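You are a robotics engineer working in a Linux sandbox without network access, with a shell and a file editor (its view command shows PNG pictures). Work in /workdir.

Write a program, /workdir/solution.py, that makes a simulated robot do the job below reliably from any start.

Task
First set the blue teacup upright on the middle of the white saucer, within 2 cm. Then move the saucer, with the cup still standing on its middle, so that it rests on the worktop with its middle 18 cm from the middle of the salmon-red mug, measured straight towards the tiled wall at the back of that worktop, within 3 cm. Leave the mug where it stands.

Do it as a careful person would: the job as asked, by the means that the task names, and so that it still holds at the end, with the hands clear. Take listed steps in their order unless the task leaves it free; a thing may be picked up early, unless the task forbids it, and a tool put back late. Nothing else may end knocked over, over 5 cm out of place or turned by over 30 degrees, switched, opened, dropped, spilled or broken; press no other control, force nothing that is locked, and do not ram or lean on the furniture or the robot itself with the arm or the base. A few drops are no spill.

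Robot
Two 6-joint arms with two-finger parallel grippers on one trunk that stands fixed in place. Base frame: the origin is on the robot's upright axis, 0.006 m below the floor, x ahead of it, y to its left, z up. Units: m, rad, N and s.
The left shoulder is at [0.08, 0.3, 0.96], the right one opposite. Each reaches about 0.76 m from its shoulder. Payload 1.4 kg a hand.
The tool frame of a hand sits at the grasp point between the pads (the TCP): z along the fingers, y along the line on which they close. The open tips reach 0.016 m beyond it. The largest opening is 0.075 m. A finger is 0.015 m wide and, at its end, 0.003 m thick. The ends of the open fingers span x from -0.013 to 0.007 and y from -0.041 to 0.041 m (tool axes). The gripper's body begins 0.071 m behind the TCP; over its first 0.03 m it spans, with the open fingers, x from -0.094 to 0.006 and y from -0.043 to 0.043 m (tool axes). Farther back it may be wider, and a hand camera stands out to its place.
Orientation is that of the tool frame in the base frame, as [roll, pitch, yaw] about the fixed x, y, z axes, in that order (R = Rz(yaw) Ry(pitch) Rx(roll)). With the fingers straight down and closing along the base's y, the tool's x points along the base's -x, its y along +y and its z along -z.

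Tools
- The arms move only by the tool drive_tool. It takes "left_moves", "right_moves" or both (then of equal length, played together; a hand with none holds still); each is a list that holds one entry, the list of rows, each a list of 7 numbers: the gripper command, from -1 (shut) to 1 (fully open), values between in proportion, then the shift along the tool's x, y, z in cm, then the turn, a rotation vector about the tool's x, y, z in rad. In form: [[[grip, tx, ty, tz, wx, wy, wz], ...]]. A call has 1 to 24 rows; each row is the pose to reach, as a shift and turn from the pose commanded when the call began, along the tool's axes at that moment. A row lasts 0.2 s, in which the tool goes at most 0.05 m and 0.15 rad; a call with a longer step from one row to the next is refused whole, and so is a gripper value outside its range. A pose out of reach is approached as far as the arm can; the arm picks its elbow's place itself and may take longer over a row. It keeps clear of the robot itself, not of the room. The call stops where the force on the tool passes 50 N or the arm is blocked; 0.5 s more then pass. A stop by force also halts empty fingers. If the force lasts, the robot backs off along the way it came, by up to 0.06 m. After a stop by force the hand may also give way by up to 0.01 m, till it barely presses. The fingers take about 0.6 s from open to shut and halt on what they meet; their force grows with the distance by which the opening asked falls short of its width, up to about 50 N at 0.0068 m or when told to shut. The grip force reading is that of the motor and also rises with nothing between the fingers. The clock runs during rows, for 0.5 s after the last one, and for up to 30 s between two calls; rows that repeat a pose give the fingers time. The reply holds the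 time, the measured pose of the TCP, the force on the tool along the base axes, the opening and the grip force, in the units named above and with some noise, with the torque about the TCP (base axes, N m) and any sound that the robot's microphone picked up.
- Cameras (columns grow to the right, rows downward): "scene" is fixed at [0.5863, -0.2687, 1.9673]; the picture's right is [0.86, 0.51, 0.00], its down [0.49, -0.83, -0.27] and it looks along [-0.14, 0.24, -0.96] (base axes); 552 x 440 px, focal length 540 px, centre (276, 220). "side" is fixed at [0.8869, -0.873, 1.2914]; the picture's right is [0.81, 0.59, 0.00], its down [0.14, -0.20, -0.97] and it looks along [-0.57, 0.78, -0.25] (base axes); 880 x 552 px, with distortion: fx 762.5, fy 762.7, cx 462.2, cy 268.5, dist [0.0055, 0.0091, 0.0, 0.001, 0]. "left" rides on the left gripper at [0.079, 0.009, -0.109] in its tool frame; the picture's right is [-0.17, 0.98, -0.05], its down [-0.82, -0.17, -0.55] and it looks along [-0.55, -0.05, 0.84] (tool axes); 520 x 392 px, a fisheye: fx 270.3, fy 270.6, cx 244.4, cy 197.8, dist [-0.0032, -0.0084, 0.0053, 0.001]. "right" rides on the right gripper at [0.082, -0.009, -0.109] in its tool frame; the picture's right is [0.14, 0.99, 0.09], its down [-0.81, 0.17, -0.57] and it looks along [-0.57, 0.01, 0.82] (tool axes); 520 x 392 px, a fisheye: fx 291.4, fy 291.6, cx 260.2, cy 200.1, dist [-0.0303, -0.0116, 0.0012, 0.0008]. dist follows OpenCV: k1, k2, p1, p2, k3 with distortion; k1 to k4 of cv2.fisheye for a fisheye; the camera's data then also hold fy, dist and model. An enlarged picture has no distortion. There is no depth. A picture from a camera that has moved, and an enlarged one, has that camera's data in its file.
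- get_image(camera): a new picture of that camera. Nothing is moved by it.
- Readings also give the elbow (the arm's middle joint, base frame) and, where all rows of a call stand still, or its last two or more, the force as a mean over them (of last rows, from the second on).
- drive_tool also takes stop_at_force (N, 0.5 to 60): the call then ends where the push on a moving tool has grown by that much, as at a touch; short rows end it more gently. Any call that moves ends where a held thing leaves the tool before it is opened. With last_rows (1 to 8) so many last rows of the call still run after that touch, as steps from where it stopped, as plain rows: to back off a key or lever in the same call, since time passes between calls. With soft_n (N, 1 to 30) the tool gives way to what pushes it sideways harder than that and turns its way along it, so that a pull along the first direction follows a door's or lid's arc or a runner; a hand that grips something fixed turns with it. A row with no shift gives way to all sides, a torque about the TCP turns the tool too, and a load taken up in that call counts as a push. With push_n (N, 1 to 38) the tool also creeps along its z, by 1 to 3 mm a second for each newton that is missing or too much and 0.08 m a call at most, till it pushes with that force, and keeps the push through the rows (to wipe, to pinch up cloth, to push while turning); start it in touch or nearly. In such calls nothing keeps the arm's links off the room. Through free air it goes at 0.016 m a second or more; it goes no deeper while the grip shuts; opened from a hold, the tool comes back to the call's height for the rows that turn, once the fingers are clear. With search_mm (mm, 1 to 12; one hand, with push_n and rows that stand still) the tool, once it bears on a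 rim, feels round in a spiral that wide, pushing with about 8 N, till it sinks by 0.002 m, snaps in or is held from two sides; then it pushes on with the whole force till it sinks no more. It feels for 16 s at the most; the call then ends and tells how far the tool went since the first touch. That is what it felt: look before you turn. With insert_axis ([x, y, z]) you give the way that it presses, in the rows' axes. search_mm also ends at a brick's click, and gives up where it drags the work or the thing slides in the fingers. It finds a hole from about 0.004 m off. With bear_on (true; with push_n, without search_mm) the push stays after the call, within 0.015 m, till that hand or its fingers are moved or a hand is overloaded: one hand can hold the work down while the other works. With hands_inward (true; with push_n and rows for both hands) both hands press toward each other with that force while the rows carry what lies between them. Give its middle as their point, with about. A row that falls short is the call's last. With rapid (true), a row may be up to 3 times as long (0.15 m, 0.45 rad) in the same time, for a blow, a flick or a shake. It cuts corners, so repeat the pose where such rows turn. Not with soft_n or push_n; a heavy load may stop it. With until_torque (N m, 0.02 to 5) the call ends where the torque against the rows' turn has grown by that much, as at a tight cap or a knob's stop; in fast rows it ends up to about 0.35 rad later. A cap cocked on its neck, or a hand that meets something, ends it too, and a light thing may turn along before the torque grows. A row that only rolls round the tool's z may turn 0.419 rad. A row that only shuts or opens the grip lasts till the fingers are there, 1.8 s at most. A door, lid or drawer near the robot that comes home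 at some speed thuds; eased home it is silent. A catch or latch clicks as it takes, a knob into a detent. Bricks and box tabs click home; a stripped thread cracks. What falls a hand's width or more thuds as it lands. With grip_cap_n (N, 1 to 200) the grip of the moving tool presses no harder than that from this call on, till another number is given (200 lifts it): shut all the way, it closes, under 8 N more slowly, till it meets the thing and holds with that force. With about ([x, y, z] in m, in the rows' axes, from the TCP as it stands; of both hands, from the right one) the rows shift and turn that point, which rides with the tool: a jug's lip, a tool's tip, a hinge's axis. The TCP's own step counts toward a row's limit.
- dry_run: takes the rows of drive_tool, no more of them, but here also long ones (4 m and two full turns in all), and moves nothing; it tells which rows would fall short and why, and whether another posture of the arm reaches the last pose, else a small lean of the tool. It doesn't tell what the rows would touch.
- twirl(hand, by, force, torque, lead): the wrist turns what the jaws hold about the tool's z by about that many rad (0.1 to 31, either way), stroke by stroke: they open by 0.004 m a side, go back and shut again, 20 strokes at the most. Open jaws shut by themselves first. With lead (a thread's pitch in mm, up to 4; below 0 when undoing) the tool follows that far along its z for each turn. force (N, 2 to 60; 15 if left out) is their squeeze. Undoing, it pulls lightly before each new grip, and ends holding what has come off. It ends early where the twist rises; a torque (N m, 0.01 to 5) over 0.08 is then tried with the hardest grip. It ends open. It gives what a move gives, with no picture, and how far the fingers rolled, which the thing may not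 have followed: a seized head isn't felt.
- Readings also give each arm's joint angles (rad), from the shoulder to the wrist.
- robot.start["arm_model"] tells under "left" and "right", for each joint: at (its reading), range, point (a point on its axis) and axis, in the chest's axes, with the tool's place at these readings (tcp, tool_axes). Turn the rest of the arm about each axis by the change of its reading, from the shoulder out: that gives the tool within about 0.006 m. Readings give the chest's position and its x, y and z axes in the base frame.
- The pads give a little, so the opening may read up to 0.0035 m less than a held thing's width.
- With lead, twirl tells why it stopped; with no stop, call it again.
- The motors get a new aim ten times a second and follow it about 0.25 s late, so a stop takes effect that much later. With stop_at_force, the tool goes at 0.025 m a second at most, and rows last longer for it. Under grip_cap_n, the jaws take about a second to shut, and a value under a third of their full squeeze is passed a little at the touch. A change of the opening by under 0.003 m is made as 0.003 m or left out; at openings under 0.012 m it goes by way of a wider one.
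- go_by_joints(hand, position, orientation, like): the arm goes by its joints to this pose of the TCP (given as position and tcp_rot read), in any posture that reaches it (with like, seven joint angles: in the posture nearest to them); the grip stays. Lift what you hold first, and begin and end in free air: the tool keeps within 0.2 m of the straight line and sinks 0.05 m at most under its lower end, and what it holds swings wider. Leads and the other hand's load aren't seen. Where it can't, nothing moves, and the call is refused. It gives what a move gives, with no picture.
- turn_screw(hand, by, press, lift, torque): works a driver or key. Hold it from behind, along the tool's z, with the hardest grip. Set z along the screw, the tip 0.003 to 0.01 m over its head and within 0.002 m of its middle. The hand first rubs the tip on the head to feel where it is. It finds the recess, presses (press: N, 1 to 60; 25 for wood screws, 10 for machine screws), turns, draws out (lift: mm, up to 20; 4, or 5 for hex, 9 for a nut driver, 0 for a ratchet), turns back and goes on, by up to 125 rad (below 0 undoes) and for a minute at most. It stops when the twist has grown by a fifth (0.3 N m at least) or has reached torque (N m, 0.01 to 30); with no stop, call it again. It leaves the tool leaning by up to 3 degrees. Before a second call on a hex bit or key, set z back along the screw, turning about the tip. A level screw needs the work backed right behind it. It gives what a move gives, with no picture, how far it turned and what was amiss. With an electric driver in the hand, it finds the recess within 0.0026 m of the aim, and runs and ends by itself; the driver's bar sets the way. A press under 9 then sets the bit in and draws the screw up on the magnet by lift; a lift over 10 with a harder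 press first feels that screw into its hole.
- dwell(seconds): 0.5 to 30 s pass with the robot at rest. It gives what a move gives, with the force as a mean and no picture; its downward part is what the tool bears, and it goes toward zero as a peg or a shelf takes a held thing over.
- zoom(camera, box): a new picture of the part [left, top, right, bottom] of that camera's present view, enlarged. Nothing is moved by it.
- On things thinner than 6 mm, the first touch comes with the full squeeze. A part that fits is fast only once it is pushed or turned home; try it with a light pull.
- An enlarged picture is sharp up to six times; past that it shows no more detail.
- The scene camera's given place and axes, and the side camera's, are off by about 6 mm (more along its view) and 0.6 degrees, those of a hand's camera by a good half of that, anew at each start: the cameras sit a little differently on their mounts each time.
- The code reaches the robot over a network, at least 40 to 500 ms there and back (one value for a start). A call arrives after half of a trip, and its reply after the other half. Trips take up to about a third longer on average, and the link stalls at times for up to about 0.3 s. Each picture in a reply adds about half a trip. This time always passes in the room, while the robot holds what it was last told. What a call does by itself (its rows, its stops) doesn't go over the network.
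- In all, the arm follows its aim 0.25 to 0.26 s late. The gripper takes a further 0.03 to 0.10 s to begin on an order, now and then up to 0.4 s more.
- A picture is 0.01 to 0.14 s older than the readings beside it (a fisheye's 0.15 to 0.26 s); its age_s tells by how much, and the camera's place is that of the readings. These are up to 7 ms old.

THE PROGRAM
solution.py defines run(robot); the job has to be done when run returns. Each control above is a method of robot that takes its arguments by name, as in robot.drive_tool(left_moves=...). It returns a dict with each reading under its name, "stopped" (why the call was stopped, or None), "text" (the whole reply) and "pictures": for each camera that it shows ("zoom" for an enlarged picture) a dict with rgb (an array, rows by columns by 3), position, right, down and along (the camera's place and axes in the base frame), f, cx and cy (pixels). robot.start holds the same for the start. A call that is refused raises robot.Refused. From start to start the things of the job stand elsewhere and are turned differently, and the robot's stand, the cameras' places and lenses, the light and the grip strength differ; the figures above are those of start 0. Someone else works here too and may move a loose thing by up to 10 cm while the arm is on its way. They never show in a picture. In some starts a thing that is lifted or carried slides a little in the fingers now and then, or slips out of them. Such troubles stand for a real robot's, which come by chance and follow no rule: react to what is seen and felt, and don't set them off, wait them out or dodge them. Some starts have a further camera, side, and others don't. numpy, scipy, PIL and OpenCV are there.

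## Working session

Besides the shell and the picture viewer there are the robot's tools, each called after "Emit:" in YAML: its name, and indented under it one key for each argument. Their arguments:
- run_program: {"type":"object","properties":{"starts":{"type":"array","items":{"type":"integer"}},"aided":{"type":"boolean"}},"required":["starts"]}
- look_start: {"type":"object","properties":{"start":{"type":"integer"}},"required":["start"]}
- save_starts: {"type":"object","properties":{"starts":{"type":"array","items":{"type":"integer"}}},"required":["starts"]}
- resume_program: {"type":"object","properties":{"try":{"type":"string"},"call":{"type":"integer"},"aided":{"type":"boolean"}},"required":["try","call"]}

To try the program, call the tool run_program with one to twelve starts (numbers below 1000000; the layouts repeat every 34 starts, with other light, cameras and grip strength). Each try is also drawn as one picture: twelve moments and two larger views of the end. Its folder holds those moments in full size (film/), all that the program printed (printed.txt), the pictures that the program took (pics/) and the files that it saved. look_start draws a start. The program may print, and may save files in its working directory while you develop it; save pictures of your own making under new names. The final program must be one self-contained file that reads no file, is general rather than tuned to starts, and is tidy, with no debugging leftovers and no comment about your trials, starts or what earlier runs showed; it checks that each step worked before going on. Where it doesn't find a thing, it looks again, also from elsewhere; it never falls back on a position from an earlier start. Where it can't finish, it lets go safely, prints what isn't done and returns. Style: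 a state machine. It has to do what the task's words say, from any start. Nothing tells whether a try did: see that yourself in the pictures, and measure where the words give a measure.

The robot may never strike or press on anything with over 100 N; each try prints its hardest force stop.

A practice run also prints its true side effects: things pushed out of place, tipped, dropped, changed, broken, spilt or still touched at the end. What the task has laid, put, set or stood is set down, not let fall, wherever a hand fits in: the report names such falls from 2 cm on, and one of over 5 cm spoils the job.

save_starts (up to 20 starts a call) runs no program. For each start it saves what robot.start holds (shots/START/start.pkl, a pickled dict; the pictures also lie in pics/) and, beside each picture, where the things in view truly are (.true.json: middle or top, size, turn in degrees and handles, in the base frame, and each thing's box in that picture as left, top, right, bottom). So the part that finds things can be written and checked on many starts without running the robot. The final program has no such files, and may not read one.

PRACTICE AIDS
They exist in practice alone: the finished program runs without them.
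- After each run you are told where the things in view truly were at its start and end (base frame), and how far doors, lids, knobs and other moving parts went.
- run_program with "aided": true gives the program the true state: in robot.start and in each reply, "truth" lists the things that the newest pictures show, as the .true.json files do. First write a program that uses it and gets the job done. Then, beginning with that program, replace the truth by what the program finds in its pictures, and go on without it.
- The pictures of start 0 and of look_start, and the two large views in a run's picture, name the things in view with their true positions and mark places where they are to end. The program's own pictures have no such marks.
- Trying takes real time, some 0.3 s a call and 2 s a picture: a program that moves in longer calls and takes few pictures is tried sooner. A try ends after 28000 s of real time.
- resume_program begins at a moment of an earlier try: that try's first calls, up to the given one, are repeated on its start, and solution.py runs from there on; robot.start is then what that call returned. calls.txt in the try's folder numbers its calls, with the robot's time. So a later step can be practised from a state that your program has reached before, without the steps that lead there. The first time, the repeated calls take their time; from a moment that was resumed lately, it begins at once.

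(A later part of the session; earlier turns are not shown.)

View /workdir/v/a.png

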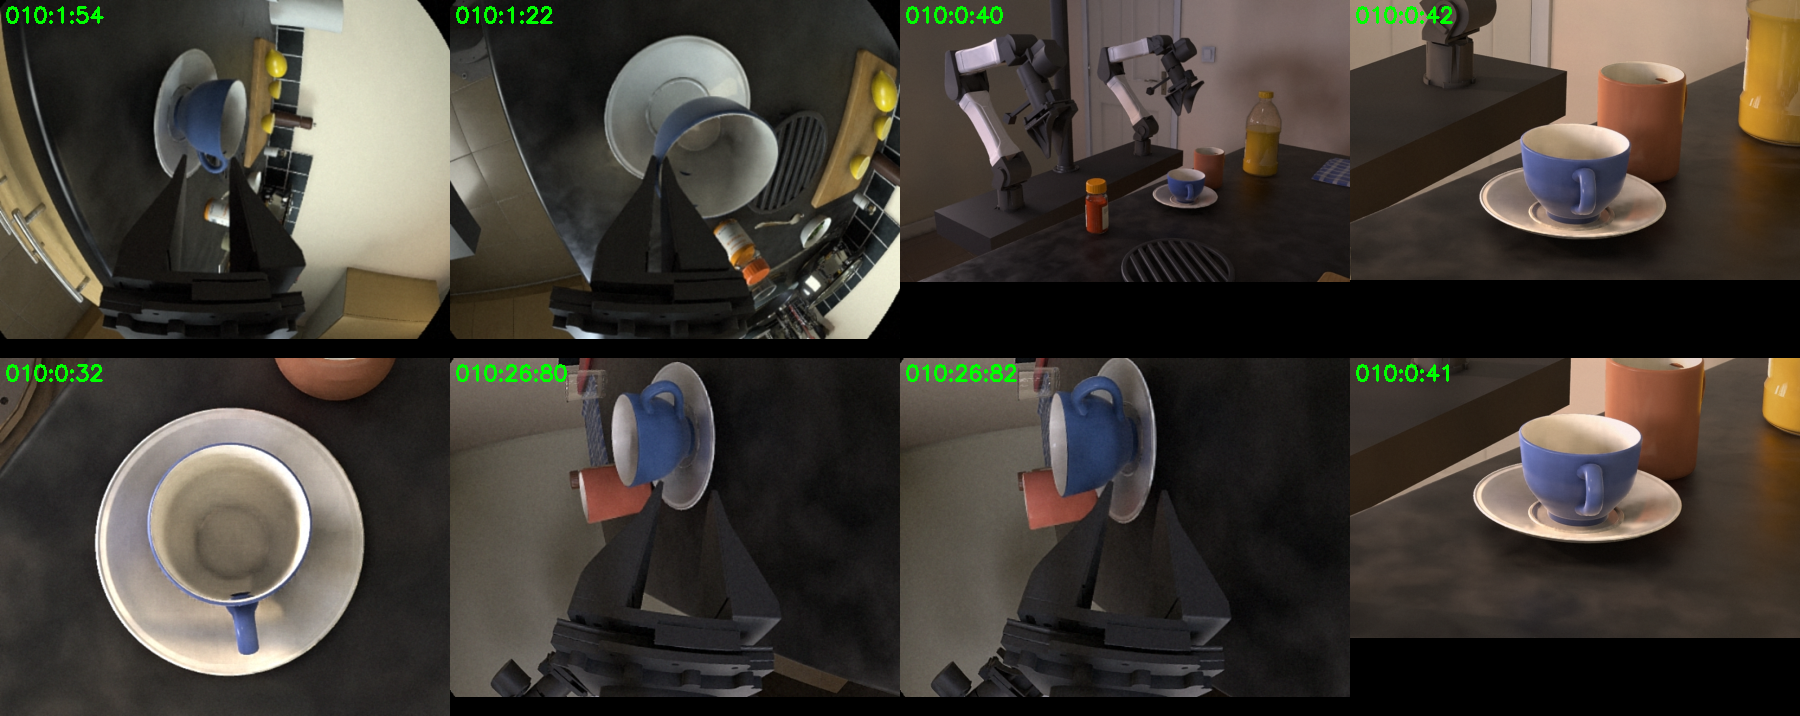

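```bash
cd /workdir && cat mk.sh && cat dev/h1.py && cat src/a_vision.py
```

```text
#!/bin/bash
cd /workdir; cat src/a_vision.py src/b_arm.py src/c_plan.py src/d_job.py > solution.py
if [ "$1" != final ]; then if [ -n "$1" ]; then sed "/^#HOOK/r $1" src/z_dbg.py >> solution.py; else cat src/z_dbg.py >> solution.py; fi; fi
python -m py_compile solution.py && wc -l solution.py
MOST_ROUNDS=7
"""Set the teacup on the saucer, then slide the saucer to its place behind the mug."""
from dataclasses import dataclass, field, replace

import cv2
import numpy as np
from scipy import ndimage, sparse
from scipy.sparse.csgraph import dijkstra
from scipy.spatial.transform import Rotation

# ---------------------------------------------------------------- geometry

UP = np.array([0.0, 0.0, 1.0])


def length(v):
    return np.linalg.norm(v, axis=-1)


def unit(v):
    return v / (length(v)[..., None] + 1e-12)


def flat(v):
    return v * [1, 1, 0]


def heading(angle):
    angle = np.asarray(angle, float)
    return np.stack([np.cos(angle), np.sin(angle), 0 * angle], -1)


def bearing(v):
    return np.arctan2(v[..., 1], v[..., 0])


def around(count):
    return heading(np.arange(count) * 2 * np.pi / count)


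def turn(vector):
    return Rotation.from_rotvec(vector).as_matrix()


def turn_between(a, b):
    normal = np.cross(a, b)
    return turn(unit(normal) * np.arctan2(length(normal), a @ b))


def grid(centre, halves, step):
    ticks = [np.arange(-round(h / step), round(h / step) + 1) * step for h in halves]
    return centre + np.stack(np.meshgrid(*ticks, indexing='ij'), -1).reshape(-1, 3)


# ---------------------------------------------------------------- seeing the crockery

RIM = {'saucer': (0.0745, 0.0185), 'cup': (0.0415, 0.062), 'mug': (0.038, 0.095)}  # radius, height
WALL = {'cup': np.array([[0.0235, 0.007], [0.0305, 0.0145], [0.0365, 0.0235],
                         [0.0403, 0.034], [0.0418, 0.045], [0.0428, 0.060]]),
        'mug': np.array([[0.039, 0.01], [0.039, 0.09]])}
HANDLE = {'cup': (0.05, 0.065, 0.05), 'mug': (0.06, 0.074, 0.06)}  # from radius, to radius, height
RIM_LAYER = {'saucer': 'light', 'cup': 'not blue', 'mug': 'not red'}
GLAZE = {'cup': 'blue', 'mug': 'red'}


@dataclass
class Thing:
    """A piece of crockery: the middle of its foot, its axis, and how much of its outline was seen."""
    kind: str
    foot: np.ndarray
    axis: np.ndarray = field(default_factory=UP.copy)
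    scale: float = 1.0
    match: float = 0.0
    handle: np.ndarray = None

    @property
    def lean(self):
        return turn_between(UP, self.axis)

    @property
    def tilt(self):
        return np.arccos(min(1.0, self.axis[2]))

    @property
    def mouth(self):
        return self.foot + self.scale * RIM[self.kind][1] * self.axis

    def place(self, points):
        return self.foot + self.scale * points @ self.lean.T


class View:
    """A picture with its camera model and its colour layers, all on a log scale."""

    def __init__(self, picture, name=None):
        self.camera, self.name = picture, name
        self.eye = np.array(picture['position'], float)
        self.axes = np.array([picture[k] for k in ('right', 'down', 'along')], float)
        rgb = cv2.GaussianBlur(picture['rgb'].astype(np.float32), (0, 0), 0.7)
        r, g, b = np.log(rgb + 14).transpose(2, 0, 1)
        self.layers = {'light': g - np.percentile(g, 15), 'not blue': 1.7 * r - b, 'not red': 1.5 * g - 0.7 * r,
                       'blue': b - r - np.median(b - r), 'red': r - g - np.median(r - g)}
        self.size = np.array(r.shape[::-1])

    def project(self, points):
        x, y, z = np.moveaxis((points - self.eye) @ self.axes.T, -1, 0)
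        c = self.camera
        if c.get('model') == 'fisheye':
            r = np.hypot(x, y) + 1e-9
            angle = np.arctan2(r, z)
            k = angle * np.polyval([*c['dist'][::-1], 1], np.minimum(angle, 1.3) ** 2) / r
        else:
            k = 1 / np.maximum(z, 1e-6)
        return np.stack([c['cx'] + c['f'] * x * k, c['cy'] + c.get('fy', c['f']) * y * k], -1) - 0.5

    def pixels_per_metre(self, point):
        return self.camera['f'] / length(point - self.eye)

    def shows(self, pixels):
        return ((pixels >= 0) & (pixels <= self.size - 1)).all(-1)

    def sample(self, layer, pixels):
        where = [pixels[..., 1], pixels[..., 0]]
        return ndimage.map_coordinates(self.layers[layer], where, order=1, mode='nearest')


def outline(thing, eye):
    """The edges seen from eye, in the thing's own axes: (points, tangents, outward normals, layer)."""
    radius, height = RIM[thing.kind]
    out = around(72)
    edges = [(out * radius + UP * height, np.cross(UP, out), out, RIM_LAYER[thing.kind])]
    if thing.kind in WALL:
        wall, eye = WALL[thing.kind], (eye - thing.foot) @ thing.lean
        z = np.linspace(wall[0, 1] + 0.002, wall[-1, 1] - 0.002, 16)
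        r = np.interp(z, wall[:, 1], wall[:, 0])
        slope = np.gradient(r, z)
        cosine = (r + (eye[2] - z) * slope) / (length(flat(eye)) + 1e-9)
        seen = np.abs(cosine) < 0.95
        half = np.arccos(cosine[seen])
        z, r, slope = (np.tile(v[seen], 2)[:, None] for v in (z, r, slope))
        out = heading(bearing(eye) + np.r_[half, -half])
        points, normal = out * r + UP * z, unit(out - UP * slope)
        edges.append((points, unit(np.cross(normal, points - eye)), normal, GLAZE[thing.kind]))
    return edges


def contrast(view, thing, feet, gap, parts=2):
    """How well the thing's outline would stand out at each of these places, up to 1."""
    steps = []
    for points, _, out, layer in outline(thing, view.eye)[:parts]:
        inner, outer = (view.sample(layer, view.project(
            feet[:, None] + thing.place(points + s * out)[::2] - thing.foot)) for s in (-gap, gap))
        steps.append(np.clip(inner - outer, -0.2, 0.4) / 0.4)
    return np.concatenate(steps, 1).mean(1)


def fit(view, guess, rise=0.05, lean=0.1, growth=1e-5):
    """Pull a guess onto the edges near it; rise, lean and growth say how far it may be wrong."""
    def posed(v):
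        axis = guess.lean @ turn([v[3], v[4], 0])[:, 2]
        return replace(guess, foot=guess.foot + v[:3], axis=axis, scale=guess.scale + v[5])

    def miss(v):
        return ((view.project(posed(v).place(points)) - edge) * normal).sum(1)

    v = np.zeros(6)
    prior = 1 / np.square([0.05, 0.05, rise, lean, lean, growth])
    density = view.pixels_per_metre(guess.foot)
    blur = max(0.6, 0.0005 * density)
    for share in (1, 0.7, 0.5, 0.35):
        points, edge, normal, good = edges_near(view, posed(v), max(2.0, 0.006 * share * density) + 1)
        for width in (4, 3, 2, 1.5, 1, 1):
            error = miss(v)
            slopes = np.stack([(miss(v + d) - error) / 1e-5 for d in np.eye(6) * 1e-5], 1)
            weight = good / (1 + (error / (blur * width * (0.6 + share))) ** 2) ** 2 / (2 * blur) ** 2
            v = v - np.linalg.solve(slopes.T @ (slopes * weight[:, None]) + np.diag(prior),
                                    slopes.T @ (weight * error) + prior * v)
    return replace(posed(v), match=float((good & (np.abs(miss(v)) < 1.5 * blur)).mean()))


def edges_near(view, thing, reach):
    """For each outline point, the strongest edge within reach pixels across the outline."""
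    steps = np.linspace(-reach, reach, 41)
    found = []
    for points, along, out, layer in outline(thing, view.eye):
        pixels, ahead, outside = (view.project(thing.place(points + 1e-4 * d)) for d in (0, along, out))
        normal = unit(ahead - pixels)[:, ::-1] * [1, -1]
        normal *= np.sign(((outside - pixels) * normal).sum(1))[:, None]
        inner, outer = (view.sample(layer, pixels[:, None] + (steps[:, None] + s) * normal[:, None])
                        for s in (-1.2, 1.2))
        best = (inner - outer).argmax(1)
        good = ((inner - outer).max(1) > 0.08) & (best > 0) & (best < len(steps) - 1) & view.shows(pixels)
        found.append((points, pixels + steps[best, None] * normal, normal, good))
    return [np.concatenate(column) for column in zip(*found)]


def glaze(view, thing, layer):
    """The strongest colour just outside the rim, and its direction: that of the handle."""
    inner, outer, height = HANDLE[thing.kind]
    out = around(60)
    spokes = out[:, None] * np.linspace(inner, outer, 4)[:, None] + UP * height
    strength = view.sample(layer, view.project(thing.place(spokes))).mean(1)
    return strength.max(), thing.lean @ out[strength.argmax()]


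def likeness(view, thing):
    """How well the colours in and around a rim suit its kind, up to 1."""
    radius, height = RIM[thing.kind]
    inside = view.project(thing.place(np.concatenate([around(24) * radius * s + UP * height for s in (0.7, 0.85)])))
    blue, red = view.sample('blue', inside), view.sample('red', inside)
    if thing.kind == 'saucer':
        return np.mean((view.sample('light', inside) > 0.6) & (np.hypot(blue, red) < 0.45))
    own, other = (glaze(view, thing, layer)[0] for layer in ('blue', 'red')[::1 if thing.kind == 'cup' else -1])
    return np.clip(own / 0.25, 0, 1) - 0.5 * (other > own + 0.1) - 1.5 * np.mean(blue > 0.3)


def search(view, guesses, feet):
    """Rims of the right colour, like one of the guesses and at one of these feet: (score, thing), the best first."""
    kind = guesses[0].kind
    coloured = view.layers[GLAZE[kind]] > 0.15 if kind in GLAZE else view.layers['light'] > 0.6
    promising = ndimage.maximum_filter(coloured, int(0.16 * view.pixels_per_metre(feet.mean(0))))
    found = []
    for guess in guesses:
        pixels = view.project(feet + guess.mouth)
        places = feet[ndimage.map_coordinates(promising, pixels.T[::-1], order=0)] + guess.foot
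        score = contrast(view, guess, places, 0.003, parts=1)
        for _ in range(min(12, len(places))):
            thing = replace(guess, foot=places[score.argmax()])
            found.append((score.max() + 0.5 * likeness(view, thing), thing))
            score[length(places - thing.foot) < 0.04] = -1
    found.sort(key=lambda pair: -pair[0])
    return found


def locate(view, guess, halves, **doubts):
    """Fit a thing that lies within halves of the guess."""
    for span, step, gap in ((halves, 0.005, 0.004), ([0.008] * 3, 0.002, 0.002)):
        feet = grid(guess.foot, span, step)
        guess = replace(guess, foot=feet[contrast(view, guess, feet, gap).argmax()])
    return fit(view, guess, **doubts)


# ---------------------------------------------------------------- seeing the worktop

def colours(view, pixels, tint):
    return np.stack([view.sample('light', pixels), tint * view.sample('blue', pixels),
                     3 * view.sample('red', pixels)], -1)


def front_edge(view, nearest):
    """The worktop's front edge, before the nearest thing: (a point on it, the way to the wall, its clarity)."""
    angles = np.radians(np.arange(-20, 20.1, 0.25))
    depths = np.arange(0.24, max(0.3, nearest[0] - 0.03), 0.0015)
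    points = depths[:, None] * heading(0) + nearest[2] * UP
    scores = []
    for angle in angles:
        pixels = view.project(points[:, None] + np.arange(-0.5, 0.5, 0.008)[:, None] * heading(angle + np.pi / 2))
        seen, colour = view.shows(pixels), colours(view, pixels, 3)
        step = length(ndimage.uniform_filter1d(colour[2:] - colour[:-2], 7, axis=1))
        score = (np.sqrt(step) * seen[2:] * seen[:-2]).mean(1)
        scores.append(score - ndimage.uniform_filter1d(score, 15))
    a, d = np.unravel_index(np.argmax(scores * np.exp(6 * depths[1:-1])), np.shape(scores))
    return points[d + 1], heading(angles[a]), scores[a][d]


class Clutter:
    """Where the scene camera sees anything but bare worktop and the job's own things."""
    CELL = 0.004
    TALLEST = 0.32

    def __init__(self, view, edge, back, things):
        self.eye, self.floor = view.eye, edge[2]
        cells = grid(np.array([0.6, 0, self.floor]), (0.4, 0.6, 0), self.CELL).reshape(201, 301, 3)
        self.corner = cells[0, 0]
        pixels = view.project(cells)
        top = view.shows(pixels) & ((cells - edge) @ back > 0.012)
        colour = colours(view, pixels, 2)
        usual = np.median(colour[top], 0)
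        odd = length(colour - usual) > 0.35
        for _ in range(6):
            bare = (top & ~ndimage.binary_dilation(odd))[..., None] * 1.0
            ground = ((ndimage.gaussian_filter(colour * bare, (10, 10, 0)) + 0.01 * usual)
                      / (ndimage.gaussian_filter(bare, (10, 10, 0)) + 0.01))
            odd = ndimage.gaussian_filter(np.minimum(length(colour - ground), 0.5), 1.2) > 0.23
        taken = ndimage.binary_fill_holes(ndimage.binary_closing(top & odd, iterations=3))
        for thing in things:
            for share in np.linspace(-1, 1, 7):
                centre = self.shadow(thing.foot + share * (thing.mouth - thing.foot))
                taken &= length(cells - centre) > 0.088
        taken = ndimage.binary_opening(taken, iterations=3)
        inside = np.minimum(ndimage.distance_transform_edt(taken), 5)
        self.gaps = (ndimage.distance_transform_edt(~taken) - inside) * self.CELL

    def shadow(self, points):
        return self.eye + (points - self.eye) * ((self.eye[2] - self.floor) / (self.eye[2] - points[..., 2:]))

    def gap(self, points):
        """How far the points are at least from whatever may stand there."""
        gaps = [ndimage.map_coordinates(self.gaps, np.moveaxis((p - self.corner) / self.CELL, -1, 0)[:2],
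                                        order=1, mode='nearest') for p in (points, self.shadow(points))]
        return np.maximum(np.maximum(*gaps), points[..., 2] - self.floor - self.TALLEST)
```

```bash
cd /workdir && cat src/b_arm.py
```

```text
# ---------------------------------------------------------------- the arms
# A posture is (swing, shoulder, elbow, wrist pitch, wrist yaw, roll); a path is an array of postures.

SHOULDER = {'right': np.array([0.06, -0.3, 0.96]), 'left': np.array([0.06, 0.3, 0.96])}
HUB, UPPER_ARM, FOREARM, WRIST, FOREARM_BEND = 0.02, 0.264, 0.2523, 0.074, 0.2402
TOOL = np.array([0.044, 0.0, 0.1663])
LOWEST = np.array([-2.0, -1.5, 0.26, -1.525, -1.5, -2.04])
HIGHEST = np.array([2.0, 2.0, 2.79, 1.525, 1.5, 2.04])
SPARE = np.array([0.9, 0.1, 0.1, 0.035, 0.2, 0.06])
FRICTION = np.array([0.003, 0.011, 0.006, 0.006, 0.005, 0.005])  # rad that a joint stays behind
STIFFNESS = np.array([80, 80, 80, 10, 10, 10])  # N m / rad
FOLDED = np.array([0.0, -0.66, 1.82, 1.22, 0.0, 0.0])
LOOKOUT = {'right': np.array([0.5, -0.36, 0.9, 1.48, 0.0, 0.0]), 'left': np.array([-0.5, -0.36, 0.9, 1.48, 0.0, 0.0])}


class Setback(Exception):
    """A step has not gone as it should."""


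def forward(hand, posture):
    """The tool's place and axes, and the places of elbow and wrist."""
    swing, shoulder, elbow, pitch, yaw, roll = np.asarray(posture).T
    out, dip = heading(swing), shoulder + elbow + FOREARM_BEND + pitch

    def link(angle):
        return np.sin(angle)[..., None] * out + np.cos(angle)[..., None] * UP

    axes = (Rotation.from_euler('ZY', np.stack([swing, dip], -1))
            * Rotation.from_euler('XZ', np.stack([yaw, roll], -1))).as_matrix()
    at_elbow = SHOULDER[hand] + HUB * out + UPPER_ARM * link(shoulder)
    at_wrist = at_elbow + FOREARM * link(shoulder + elbow)
    return at_wrist + WRIST * link(dip) + axes @ TOOL, axes, at_elbow, at_wrist


def inverse(hand, place, axes):
    """The elbow-up posture for a tool pose; the arm comes out straight where it is too short."""
    x, z = axes[..., 0], axes[..., 2]
    root = place - axes @ TOOL - SHOULDER[hand]
    swing = bearing(root)
    out, across = heading(swing), heading(swing + np.pi / 2)
    dip = np.arctan2((z * out).sum(-1), z[..., 2]) % (2 * np.pi)
    level_x = np.cos(dip)[..., None] * out - np.sin(dip)[..., None] * UP
    roll = np.arctan2((x * np.cross(z, level_x)).sum(-1), (x * level_x).sum(-1))
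    ahead, above = length(flat(root)) - WRIST * np.sin(dip) - HUB, root[..., 2] - WRIST * np.cos(dip)
    cosine = (ahead ** 2 + above ** 2 - UPPER_ARM ** 2 - FOREARM ** 2) / (2 * UPPER_ARM * FOREARM)
    elbow = np.arccos(np.clip(cosine, -1, 1))
    shoulder = np.arctan2(ahead, above) - np.arctan2(FOREARM * np.sin(elbow), UPPER_ARM + FOREARM * np.cos(elbow))
    return np.stack([swing, shoulder, elbow, dip - shoulder - elbow - FOREARM_BEND,
                     -np.arcsin(np.clip((z * across).sum(-1), -1, 1)), roll], -1)


def reachable(postures):
    return ((postures > LOWEST + SPARE) & (postures < HIGHEST - SPARE)).all(-1)


def within_limits(postures):
    """The nearest postures that the joints allow; a straight elbow is bent without lowering the wrist."""
    bend = np.maximum(LOWEST[2] - postures[..., 2:3], 0)
    return np.clip(postures + bend * [0, -0.49, 1, -0.51, 0, 0], LOWEST, HIGHEST)


def shifted(hand, posture, shift):
    place, axes = forward(hand, posture)[:2]
    return within_limits(inverse(hand, place + shift, axes))


def raised(hand, postures, rise):
    """The postures with the tool higher by rise, by the shoulder alone."""
    lever = length(flat(forward(hand, postures)[0] - SHOULDER[hand])) - HUB
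    return postures - np.multiply.outer(rise / lever, np.eye(6)[1])


def subdivide(hand, path, step):
    """The path after its first posture, in steps no longer than step for the tool."""
    pieces = []
    for a, b in zip(path[:-1], path[1:]):
        places, axes = forward(hand, np.linspace(a, b, 9))[:2]
        turns = Rotation.from_matrix(axes[1:] @ axes[:-1].transpose(0, 2, 1)).magnitude()
        count = 8 * max(length(np.diff(places, axis=0)).max() / step, turns.max() / min(0.13, 5 * step))
        pieces.append(np.linspace(a, b, int(count) + 2)[1:])
    return np.concatenate(pieces)


class Arm:
    """One arm, driven with allowance for the friction in its joints and their give under a load."""

    def __init__(self, robot, hand):
        self.robot, self.hand = robot, hand
        self.note(robot.start)
        self.aim, self.grip, self.load = (self.place, self.axes), self.opening, 0.0

    def note(self, reply):
        self.place = np.array(reply[self.hand + '_position'])
        self.axes = Rotation.from_euler('xyz', reply[self.hand + '_tcp_rot']).as_matrix()
        self.posture = inverse(self.hand, self.place, self.axes)
        self.opening = reply[self.hand + '_opening']

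    def play(self, places, axes, grips, **options):
        for first in range(0, len(places), 24):
            part = slice(first, first + 24)
            origin, frame = self.aim
            rows = np.c_[np.clip(grips[part] / 0.0375 - 1, -1, 1), 100 * (places[part] - origin) @ frame,
                         Rotation.from_matrix(frame.T @ axes[part]).as_rotvec()]
            reply = self.robot.drive_tool(**{self.hand + '_moves': [rows.tolist()]}, **options)
            self.note(reply)
            if reply['stopped'] or 'out of reach' in reply['text']:
                self.aim = self.place, self.axes
                raise Setback(reply['stopped'] or 'a pose was out of reach')
            self.aim = places[part][-1], axes[part][-1]

    def levers(self, posture):
        """How far a held thing rises for each joint's turn."""
        places, axes = forward(self.hand, posture + 1e-4 * np.eye(7, 6))[:2]
        heights = places[:, 2] + 0.03 * axes[:, 2, 2]
        return (heights[:6] - heights[6]) / 1e-4

    def follow(self, path, step=0.035, opening=None):
        """Go through the postures and come to rest, while the jaws go to the given opening."""
        path = within_limits(np.array(path))
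        aims = path + FRICTION * np.clip(np.diff([self.posture, *path], axis=0) / 0.004, -1, 1)
        aims += [self.load * self.levers(posture) / STIFFNESS for posture in path]
        aims = subdivide(self.hand, [inverse(self.hand, *self.aim), *within_limits(aims)], step)
        grips = np.full(len(aims) + 2, self.grip)
        if opening is not None:
            grips, self.grip = np.linspace(max(self.opening, 0.013), opening, len(grips)), opening
        self.play(*forward(self.hand, np.r_[aims, aims[[-1, -1]]])[:2], grips)

    def settle(self, path, step=0.01, tries=2):
        """Follow the path, then make up for any sag by learning the load."""
        self.follow(path, step)
        end = within_limits(path[-1])
        for _ in range(tries):
            sag = forward(self.hand, end)[0][2] - self.place[2]
            if abs(sag) < 0.004:
                break
            self.load = np.clip(self.load + sag / np.sum(self.levers(end) ** 2 / STIFFNESS), -1.5, 7)
            self.follow([end], 0.008)

    def shut(self, force):
        """Close the jaws where the hand is; the opening tells afterwards what they hold."""
        self.grip = 0.0
        try:
            self.play(self.aim[0][None], self.aim[1][None], np.zeros(1), grip_cap_n=force)
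        except Setback:
            pass

    def fold(self):
        """Go to the resting posture before the worktop, which also renews the commanded pose."""
        place, axes = forward(self.hand, FOLDED)[:2]
        like = [0, FOLDED[1], 0, FOLDED[2] + FOREARM_BEND, FOLDED[3], np.pi / 2, 0]
        self.note(self.robot.go_by_joints(hand=self.hand, position=place.tolist(), like=[float(a) for a in like],
                                          orientation=Rotation.from_matrix(axes).as_euler('xyz').tolist()))
        arrived = length(self.place - place) < 0.03
        self.aim, self.load = (place, axes) if arrived else (self.place, self.axes), 0.0
```

```bash
cd /workdir && cat src/c_plan.py
```

```text
# ---------------------------------------------------------------- planning
# Both cup and saucer are pinched by the rim. `side` (1 or -1) says on which side the hand's camera is.

HAND_BALLS = np.array([  # x, y, z and radius in the tool's axes: fingers, body, motor, camera
    [-0.005, 0, 0, 0.012], [-0.015, 0, -0.025, 0.02], [-0.04, 0, -0.032, 0.02], [-0.02, 0, -0.055, 0.028],
    [-0.07, 0, -0.055, 0.028], [-0.015, 0.028, -0.078, 0.022], [-0.015, -0.028, -0.078, 0.022],
    [-0.074, 0.028, -0.078, 0.022], [-0.074, -0.028, -0.078, 0.022], [-0.044, 0, -0.115, 0.033],
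    [-0.044, 0, -0.165, 0.038], [0.085, 0, -0.122, 0.022], [0.035, 0, -0.118, 0.02]])
ARM_SHARES, ARM_RADIUS = np.array([0.4, 0.6, 0.8, 1.0]), 0.04
WELL_HEIGHT, CUP_FOOT = 0.006, 0.022
CUP_WALL_LEAN, SAUCER_RIM_LEAN = np.radians(10), np.radians(62)


@dataclass
class World:
    """What the scene camera has shown; back points from the worktop's front edge to the wall."""
    cup: Thing
    saucer: Thing
    mug: Thing
    edge: np.ndarray
    back: np.ndarray
    clutter: Clutter

    @property
    def goal(self):
        return self.mug.foot + 0.18 * self.back

    def crowding(self, hand, postures, things):
        """A cost for each posture that grows as the arm comes near the clutter, the worktop or these things."""
        place, axes, elbow, wrist = forward(hand, postures)
        centres = np.concatenate([place[:, None] + HAND_BALLS[:, :3] @ axes.transpose(0, 2, 1),
                                  elbow[:, None] + ARM_SHARES[:, None] * (wrist - elbow)[:, None]], 1)
        radii = np.r_[HAND_BALLS[:, 3], ARM_RADIUS + 0 * ARM_SHARES]
        cost = 0.4 * nearness((self.clutter.gap(centres) - radii).min(1), 0.03)
        cost += nearness((centres[..., 2] - radii)[:, 2:].min(1) - self.edge[2], 0.008)
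        for thing in things:
            cost += nearness((gap_to(thing, centres) - radii).min(1), 0.035)
        return cost


def nearness(gap, margin):
    return np.clip(1 - gap / margin, 0, 2.5) ** 3


def gap_to(thing, points):
    """How far the points are from a cup or mug and its handle."""
    radius, height = np.multiply(RIM[thing.kind], thing.scale)
    local = (points - thing.foot) @ thing.lean
    body = np.maximum(length(flat(local)) - radius - 0.002, local[..., 2] - height)
    loop = thing.foot + 0.6 * height * thing.axis + (radius + 0.015) * thing.handle
    return np.minimum(body, length(points - loop) - 0.28 * height)


def rim_pinch(thing, toward, lean, side):
    """Tool poses astride the near rim, heading toward and leaning from the thing's axis by these angles."""
    ahead, lean = heading(toward), np.asarray(lean)[..., None]
    z, outward = np.sin(lean) * ahead - np.cos(lean) * UP, -np.cos(lean) * ahead - np.sin(lean) * UP
    x = np.cross(side * outward, z)
    if thing.kind == 'cup':
        point = 0.062 * UP - 0.0405 * ahead + 0.008 * z + 0.017 * lean * outward
    else:
        point = 0.021 * UP - 0.070 * ahead
    return thing.place(point + 0.0055 * x), thing.lean @ np.stack([x, side * outward, z], -1)


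def cup_opening(lean):
    return min(0.05, 0.024 + 0.034 * lean)


def out_of_cup(cup, axes):
    """The direction in which open fingers come off a cup's rim."""
    return unit(0.4 * cup.axis - 0.6 * axes[:, 2])


def handle_in_the_way(cup, toward):
    return -heading(toward) @ cup.lean.T @ cup.handle > np.cos(np.radians(38))


def pinched_cup(side):
    """How a cup usually sits in shut fingers, in the tool's axes."""
    cup = Thing('cup', np.zeros(3))
    place, axes = rim_pinch(cup, 0, CUP_WALL_LEAN, side)
    return replace(cup, foot=-place @ axes, axis=UP @ axes)


def carried(held, place, axes):
    return replace(held, foot=place + axes @ held.foot, axis=axes @ held.axis)


def pairs(first, second):
    return [np.radians(v).ravel() for v in np.meshgrid(first, second)]


def plan_pinch(world, hand, side, cup, towards, offset=0):
    """The best pinch of the cup from these headings: (cost, posture, heading, lean)."""
    toward, lean = pairs(np.degrees(towards), np.arange(8, 80))
    place, axes = rim_pinch(cup, toward, lean, side)
    postures = inverse(hand, place, axes)
    cost = 2 * lean ** 2 + 0.5 * postures[:, 4] ** 2 + 3 * handle_in_the_way(cup, toward)
    cost += world.crowding(hand, inverse(hand, place - offset, axes), [world.mug])
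    cost[~reachable(postures)] = np.inf
    best = cost.argmin()
    return cost[best], postures[best], toward[best], lean[best]


def plan_set_down(world, hand, held, stand):
    """How to put the held cup where the cup stand is, as upright as the reach allows: (cost, posture, tilt)."""
    toward, tilt = pairs(np.arange(-90, 91, 5), np.arange(0, 60))
    ahead = unit(held.foot - (held.foot @ held.axis) * held.axis)
    frame = np.stack([ahead, np.cross(held.axis, ahead), held.axis])
    axes = stand.lean @ Rotation.from_euler('ZY', np.c_[toward, -tilt]).as_matrix() @ frame
    postures = inverse(hand, stand.foot + CUP_FOOT * np.sin(tilt)[:, None] * UP - axes @ held.foot, axes)
    cost = 3 * tilt + 0.5 * postures[:, 4] ** 2 + world.crowding(hand, postures, [world.mug])
    cost[~reachable(postures)] = np.inf
    best = cost.argmin()
    return cost[best], postures[best], tilt[best]


def at_height(hand, postures, held, height):
    """The postures raised or lowered till the held cup's lowest point is at this height."""
    wall = np.r_[[[CUP_FOOT, 0]], WALL['cup']]
    skin = held.place((around(12)[:, None] * wall[:, :1] + UP * wall[:, 1:]).reshape(-1, 3))
    for _ in range(3):
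        place, axes = forward(hand, postures)[:2]
        postures = raised(hand, postures, height - place[..., 2] - (axes[..., 2, :] @ skin.T).min(-1))
    return postures


def choose_cup_grip(world):
    """The hand, side and heading that best take the cup to the saucer."""
    options = []
    for hand in SHOULDER:
        for side in (1, -1):
            take, first, toward, _ = plan_pinch(world, hand, side, world.cup, np.radians(np.arange(-180, 180, 5)))
            stand = Thing('cup', world.saucer.foot + WELL_HEIGHT * UP)
            leave, last, _ = plan_set_down(world, hand, pinched_cup(side), stand)
            if np.isfinite(take + leave):
                way = at_height(hand, np.linspace(first, last, 9), pinched_cup(side), world.edge[2] + 0.035)
                options.append((take + leave + world.crowding(hand, way, [world.mug]).max(), hand, side, toward))
    if not options:
        raise Setback('the cup is out of reach')
    return min(options)[1:]


def plan_transit(world, hand, target):
    """The freest of a few paths from the folded arm to the target posture."""
    fingers = unit(flat(forward(hand, target)[1][:, 2]))
    options = []
    for rise in (0.05, 0.1, 0.15):
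        for back in (0.02, 0.08):
            above = raised(hand, shifted(hand, target, -back * fingers), rise)
            for aside in (0, 0.25, -0.25, 0.5, -0.5):
                ready = np.r_[np.clip(target[0] + aside, -0.8, 0.8), FOLDED[1:5], target[5]]
                path = np.array([ready, above, target])
                cost = world.crowding(hand, subdivide(hand, path, 0.02), [world.mug, world.cup]).sum()
                options.append((cost + rise + back + 0.3 * abs(aside), path))
    return min(options, key=lambda option: option[0])[1]


def plan_slide(world):
    """The cheapest way of the saucer to its goal, up to the first change of grip: (hand, side, feet, headings)."""
    step, grips = 0.015, [(hand, side) for hand in SHOULDER for side in (1, -1)]
    towards = np.radians(np.arange(-100, 101, 10))
    start, journey = world.saucer.foot, np.round((world.goal - world.saucer.foot)[:2] / step).astype(int)
    ticks = [np.arange(min(n, 0) - 14, max(n, 0) + 15) * step for n in journey]
    cells = start + np.stack(np.meshgrid(*ticks, [0], indexing='ij'), -1)[:, :, 0]
    radius = RIM['saucer'][0]
    ground = (nearness(world.clutter.gap(cells) - radius, 0.015)
              + nearness(gap_to(world.mug, cells + 0.02 * UP) - radius, 0.025)
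              + nearness((cells - world.edge) @ world.back - 0.05, 0.03))

    cost = np.full((len(grips), len(towards), *ground.shape), np.inf)
    for g, (hand, side) in enumerate(grips):
        place, axes = rim_pinch(world.saucer, towards, SAUCER_RIM_LEAN, side)
        postures = inverse(hand, place[:, None, None] + cells - start, axes[:, None, None])
        able = reachable(postures)
        strain = postures[able][:, 4] ** 2 + 4 * nearness(postures[able][:, 2] - LOWEST[2], 0.45)
        cost[g][able] = 1 + strain + 20 * world.crowding(hand, postures[able], [world.mug])
    cost += 20 * ground

    nodes = np.arange(cost.size).reshape(cost.shape)
    loose = np.broadcast_to(cost.size + np.arange(ground.size).reshape(ground.shape), cost.shape)
    source, target = (cost.size + length(cells - end).argmin() for end in (start, world.goal))
    fouled = (loose != target) & handle_in_the_way(world.cup, towards)[:, None, None]
    links = [(nodes, loose, 0.4 + 0.1 * cost + 5 * fouled)]
    for move in grid(0, (1, 1, 1), 1)[:13]:
        a, b = ((..., *(slice(max(s * d, 0), n + min(s * d, 0)) for d, n in zip(move, cost.shape[1:])))
                for s in (1, -1))
        links.append((nodes[a], nodes[b], (cost[a] + cost[b]) / 2 * step * length(move)))
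    tails, heads, weights = (np.concatenate([part.ravel() for part in column]) for column in zip(*links))
    usable = np.isfinite(weights)
    graph = sparse.csr_matrix((weights[usable], (tails[usable], heads[usable])), [cost.size + ground.size] * 2)
    onward = dijkstra(graph, directed=False, indices=target, return_predecessors=True)[1]

    leg = [onward[source]]
    if leg[0] < 0:
        raise Setback('the saucer cannot be taken to its place')
    while onward[leg[-1]] < cost.size:
        leg.append(onward[leg[-1]])
    g, t, i, j = np.unravel_index(leg, cost.shape)
    feet = cells[i, j]
    if onward[leg[-1]] == target:
        feet = feet + np.linspace(0, 1, len(feet))[:, None] * flat(world.goal - feet[-1])
    way = np.pad(np.c_[feet, towards[t]], ((6, 6), (0, 0)), 'reflect', reflect_type='odd')
    way = ndimage.gaussian_filter1d(way, 1.3, axis=0)[6:-6]
    return *grips[g[0]], way[:, :3], way[:, 3]
```

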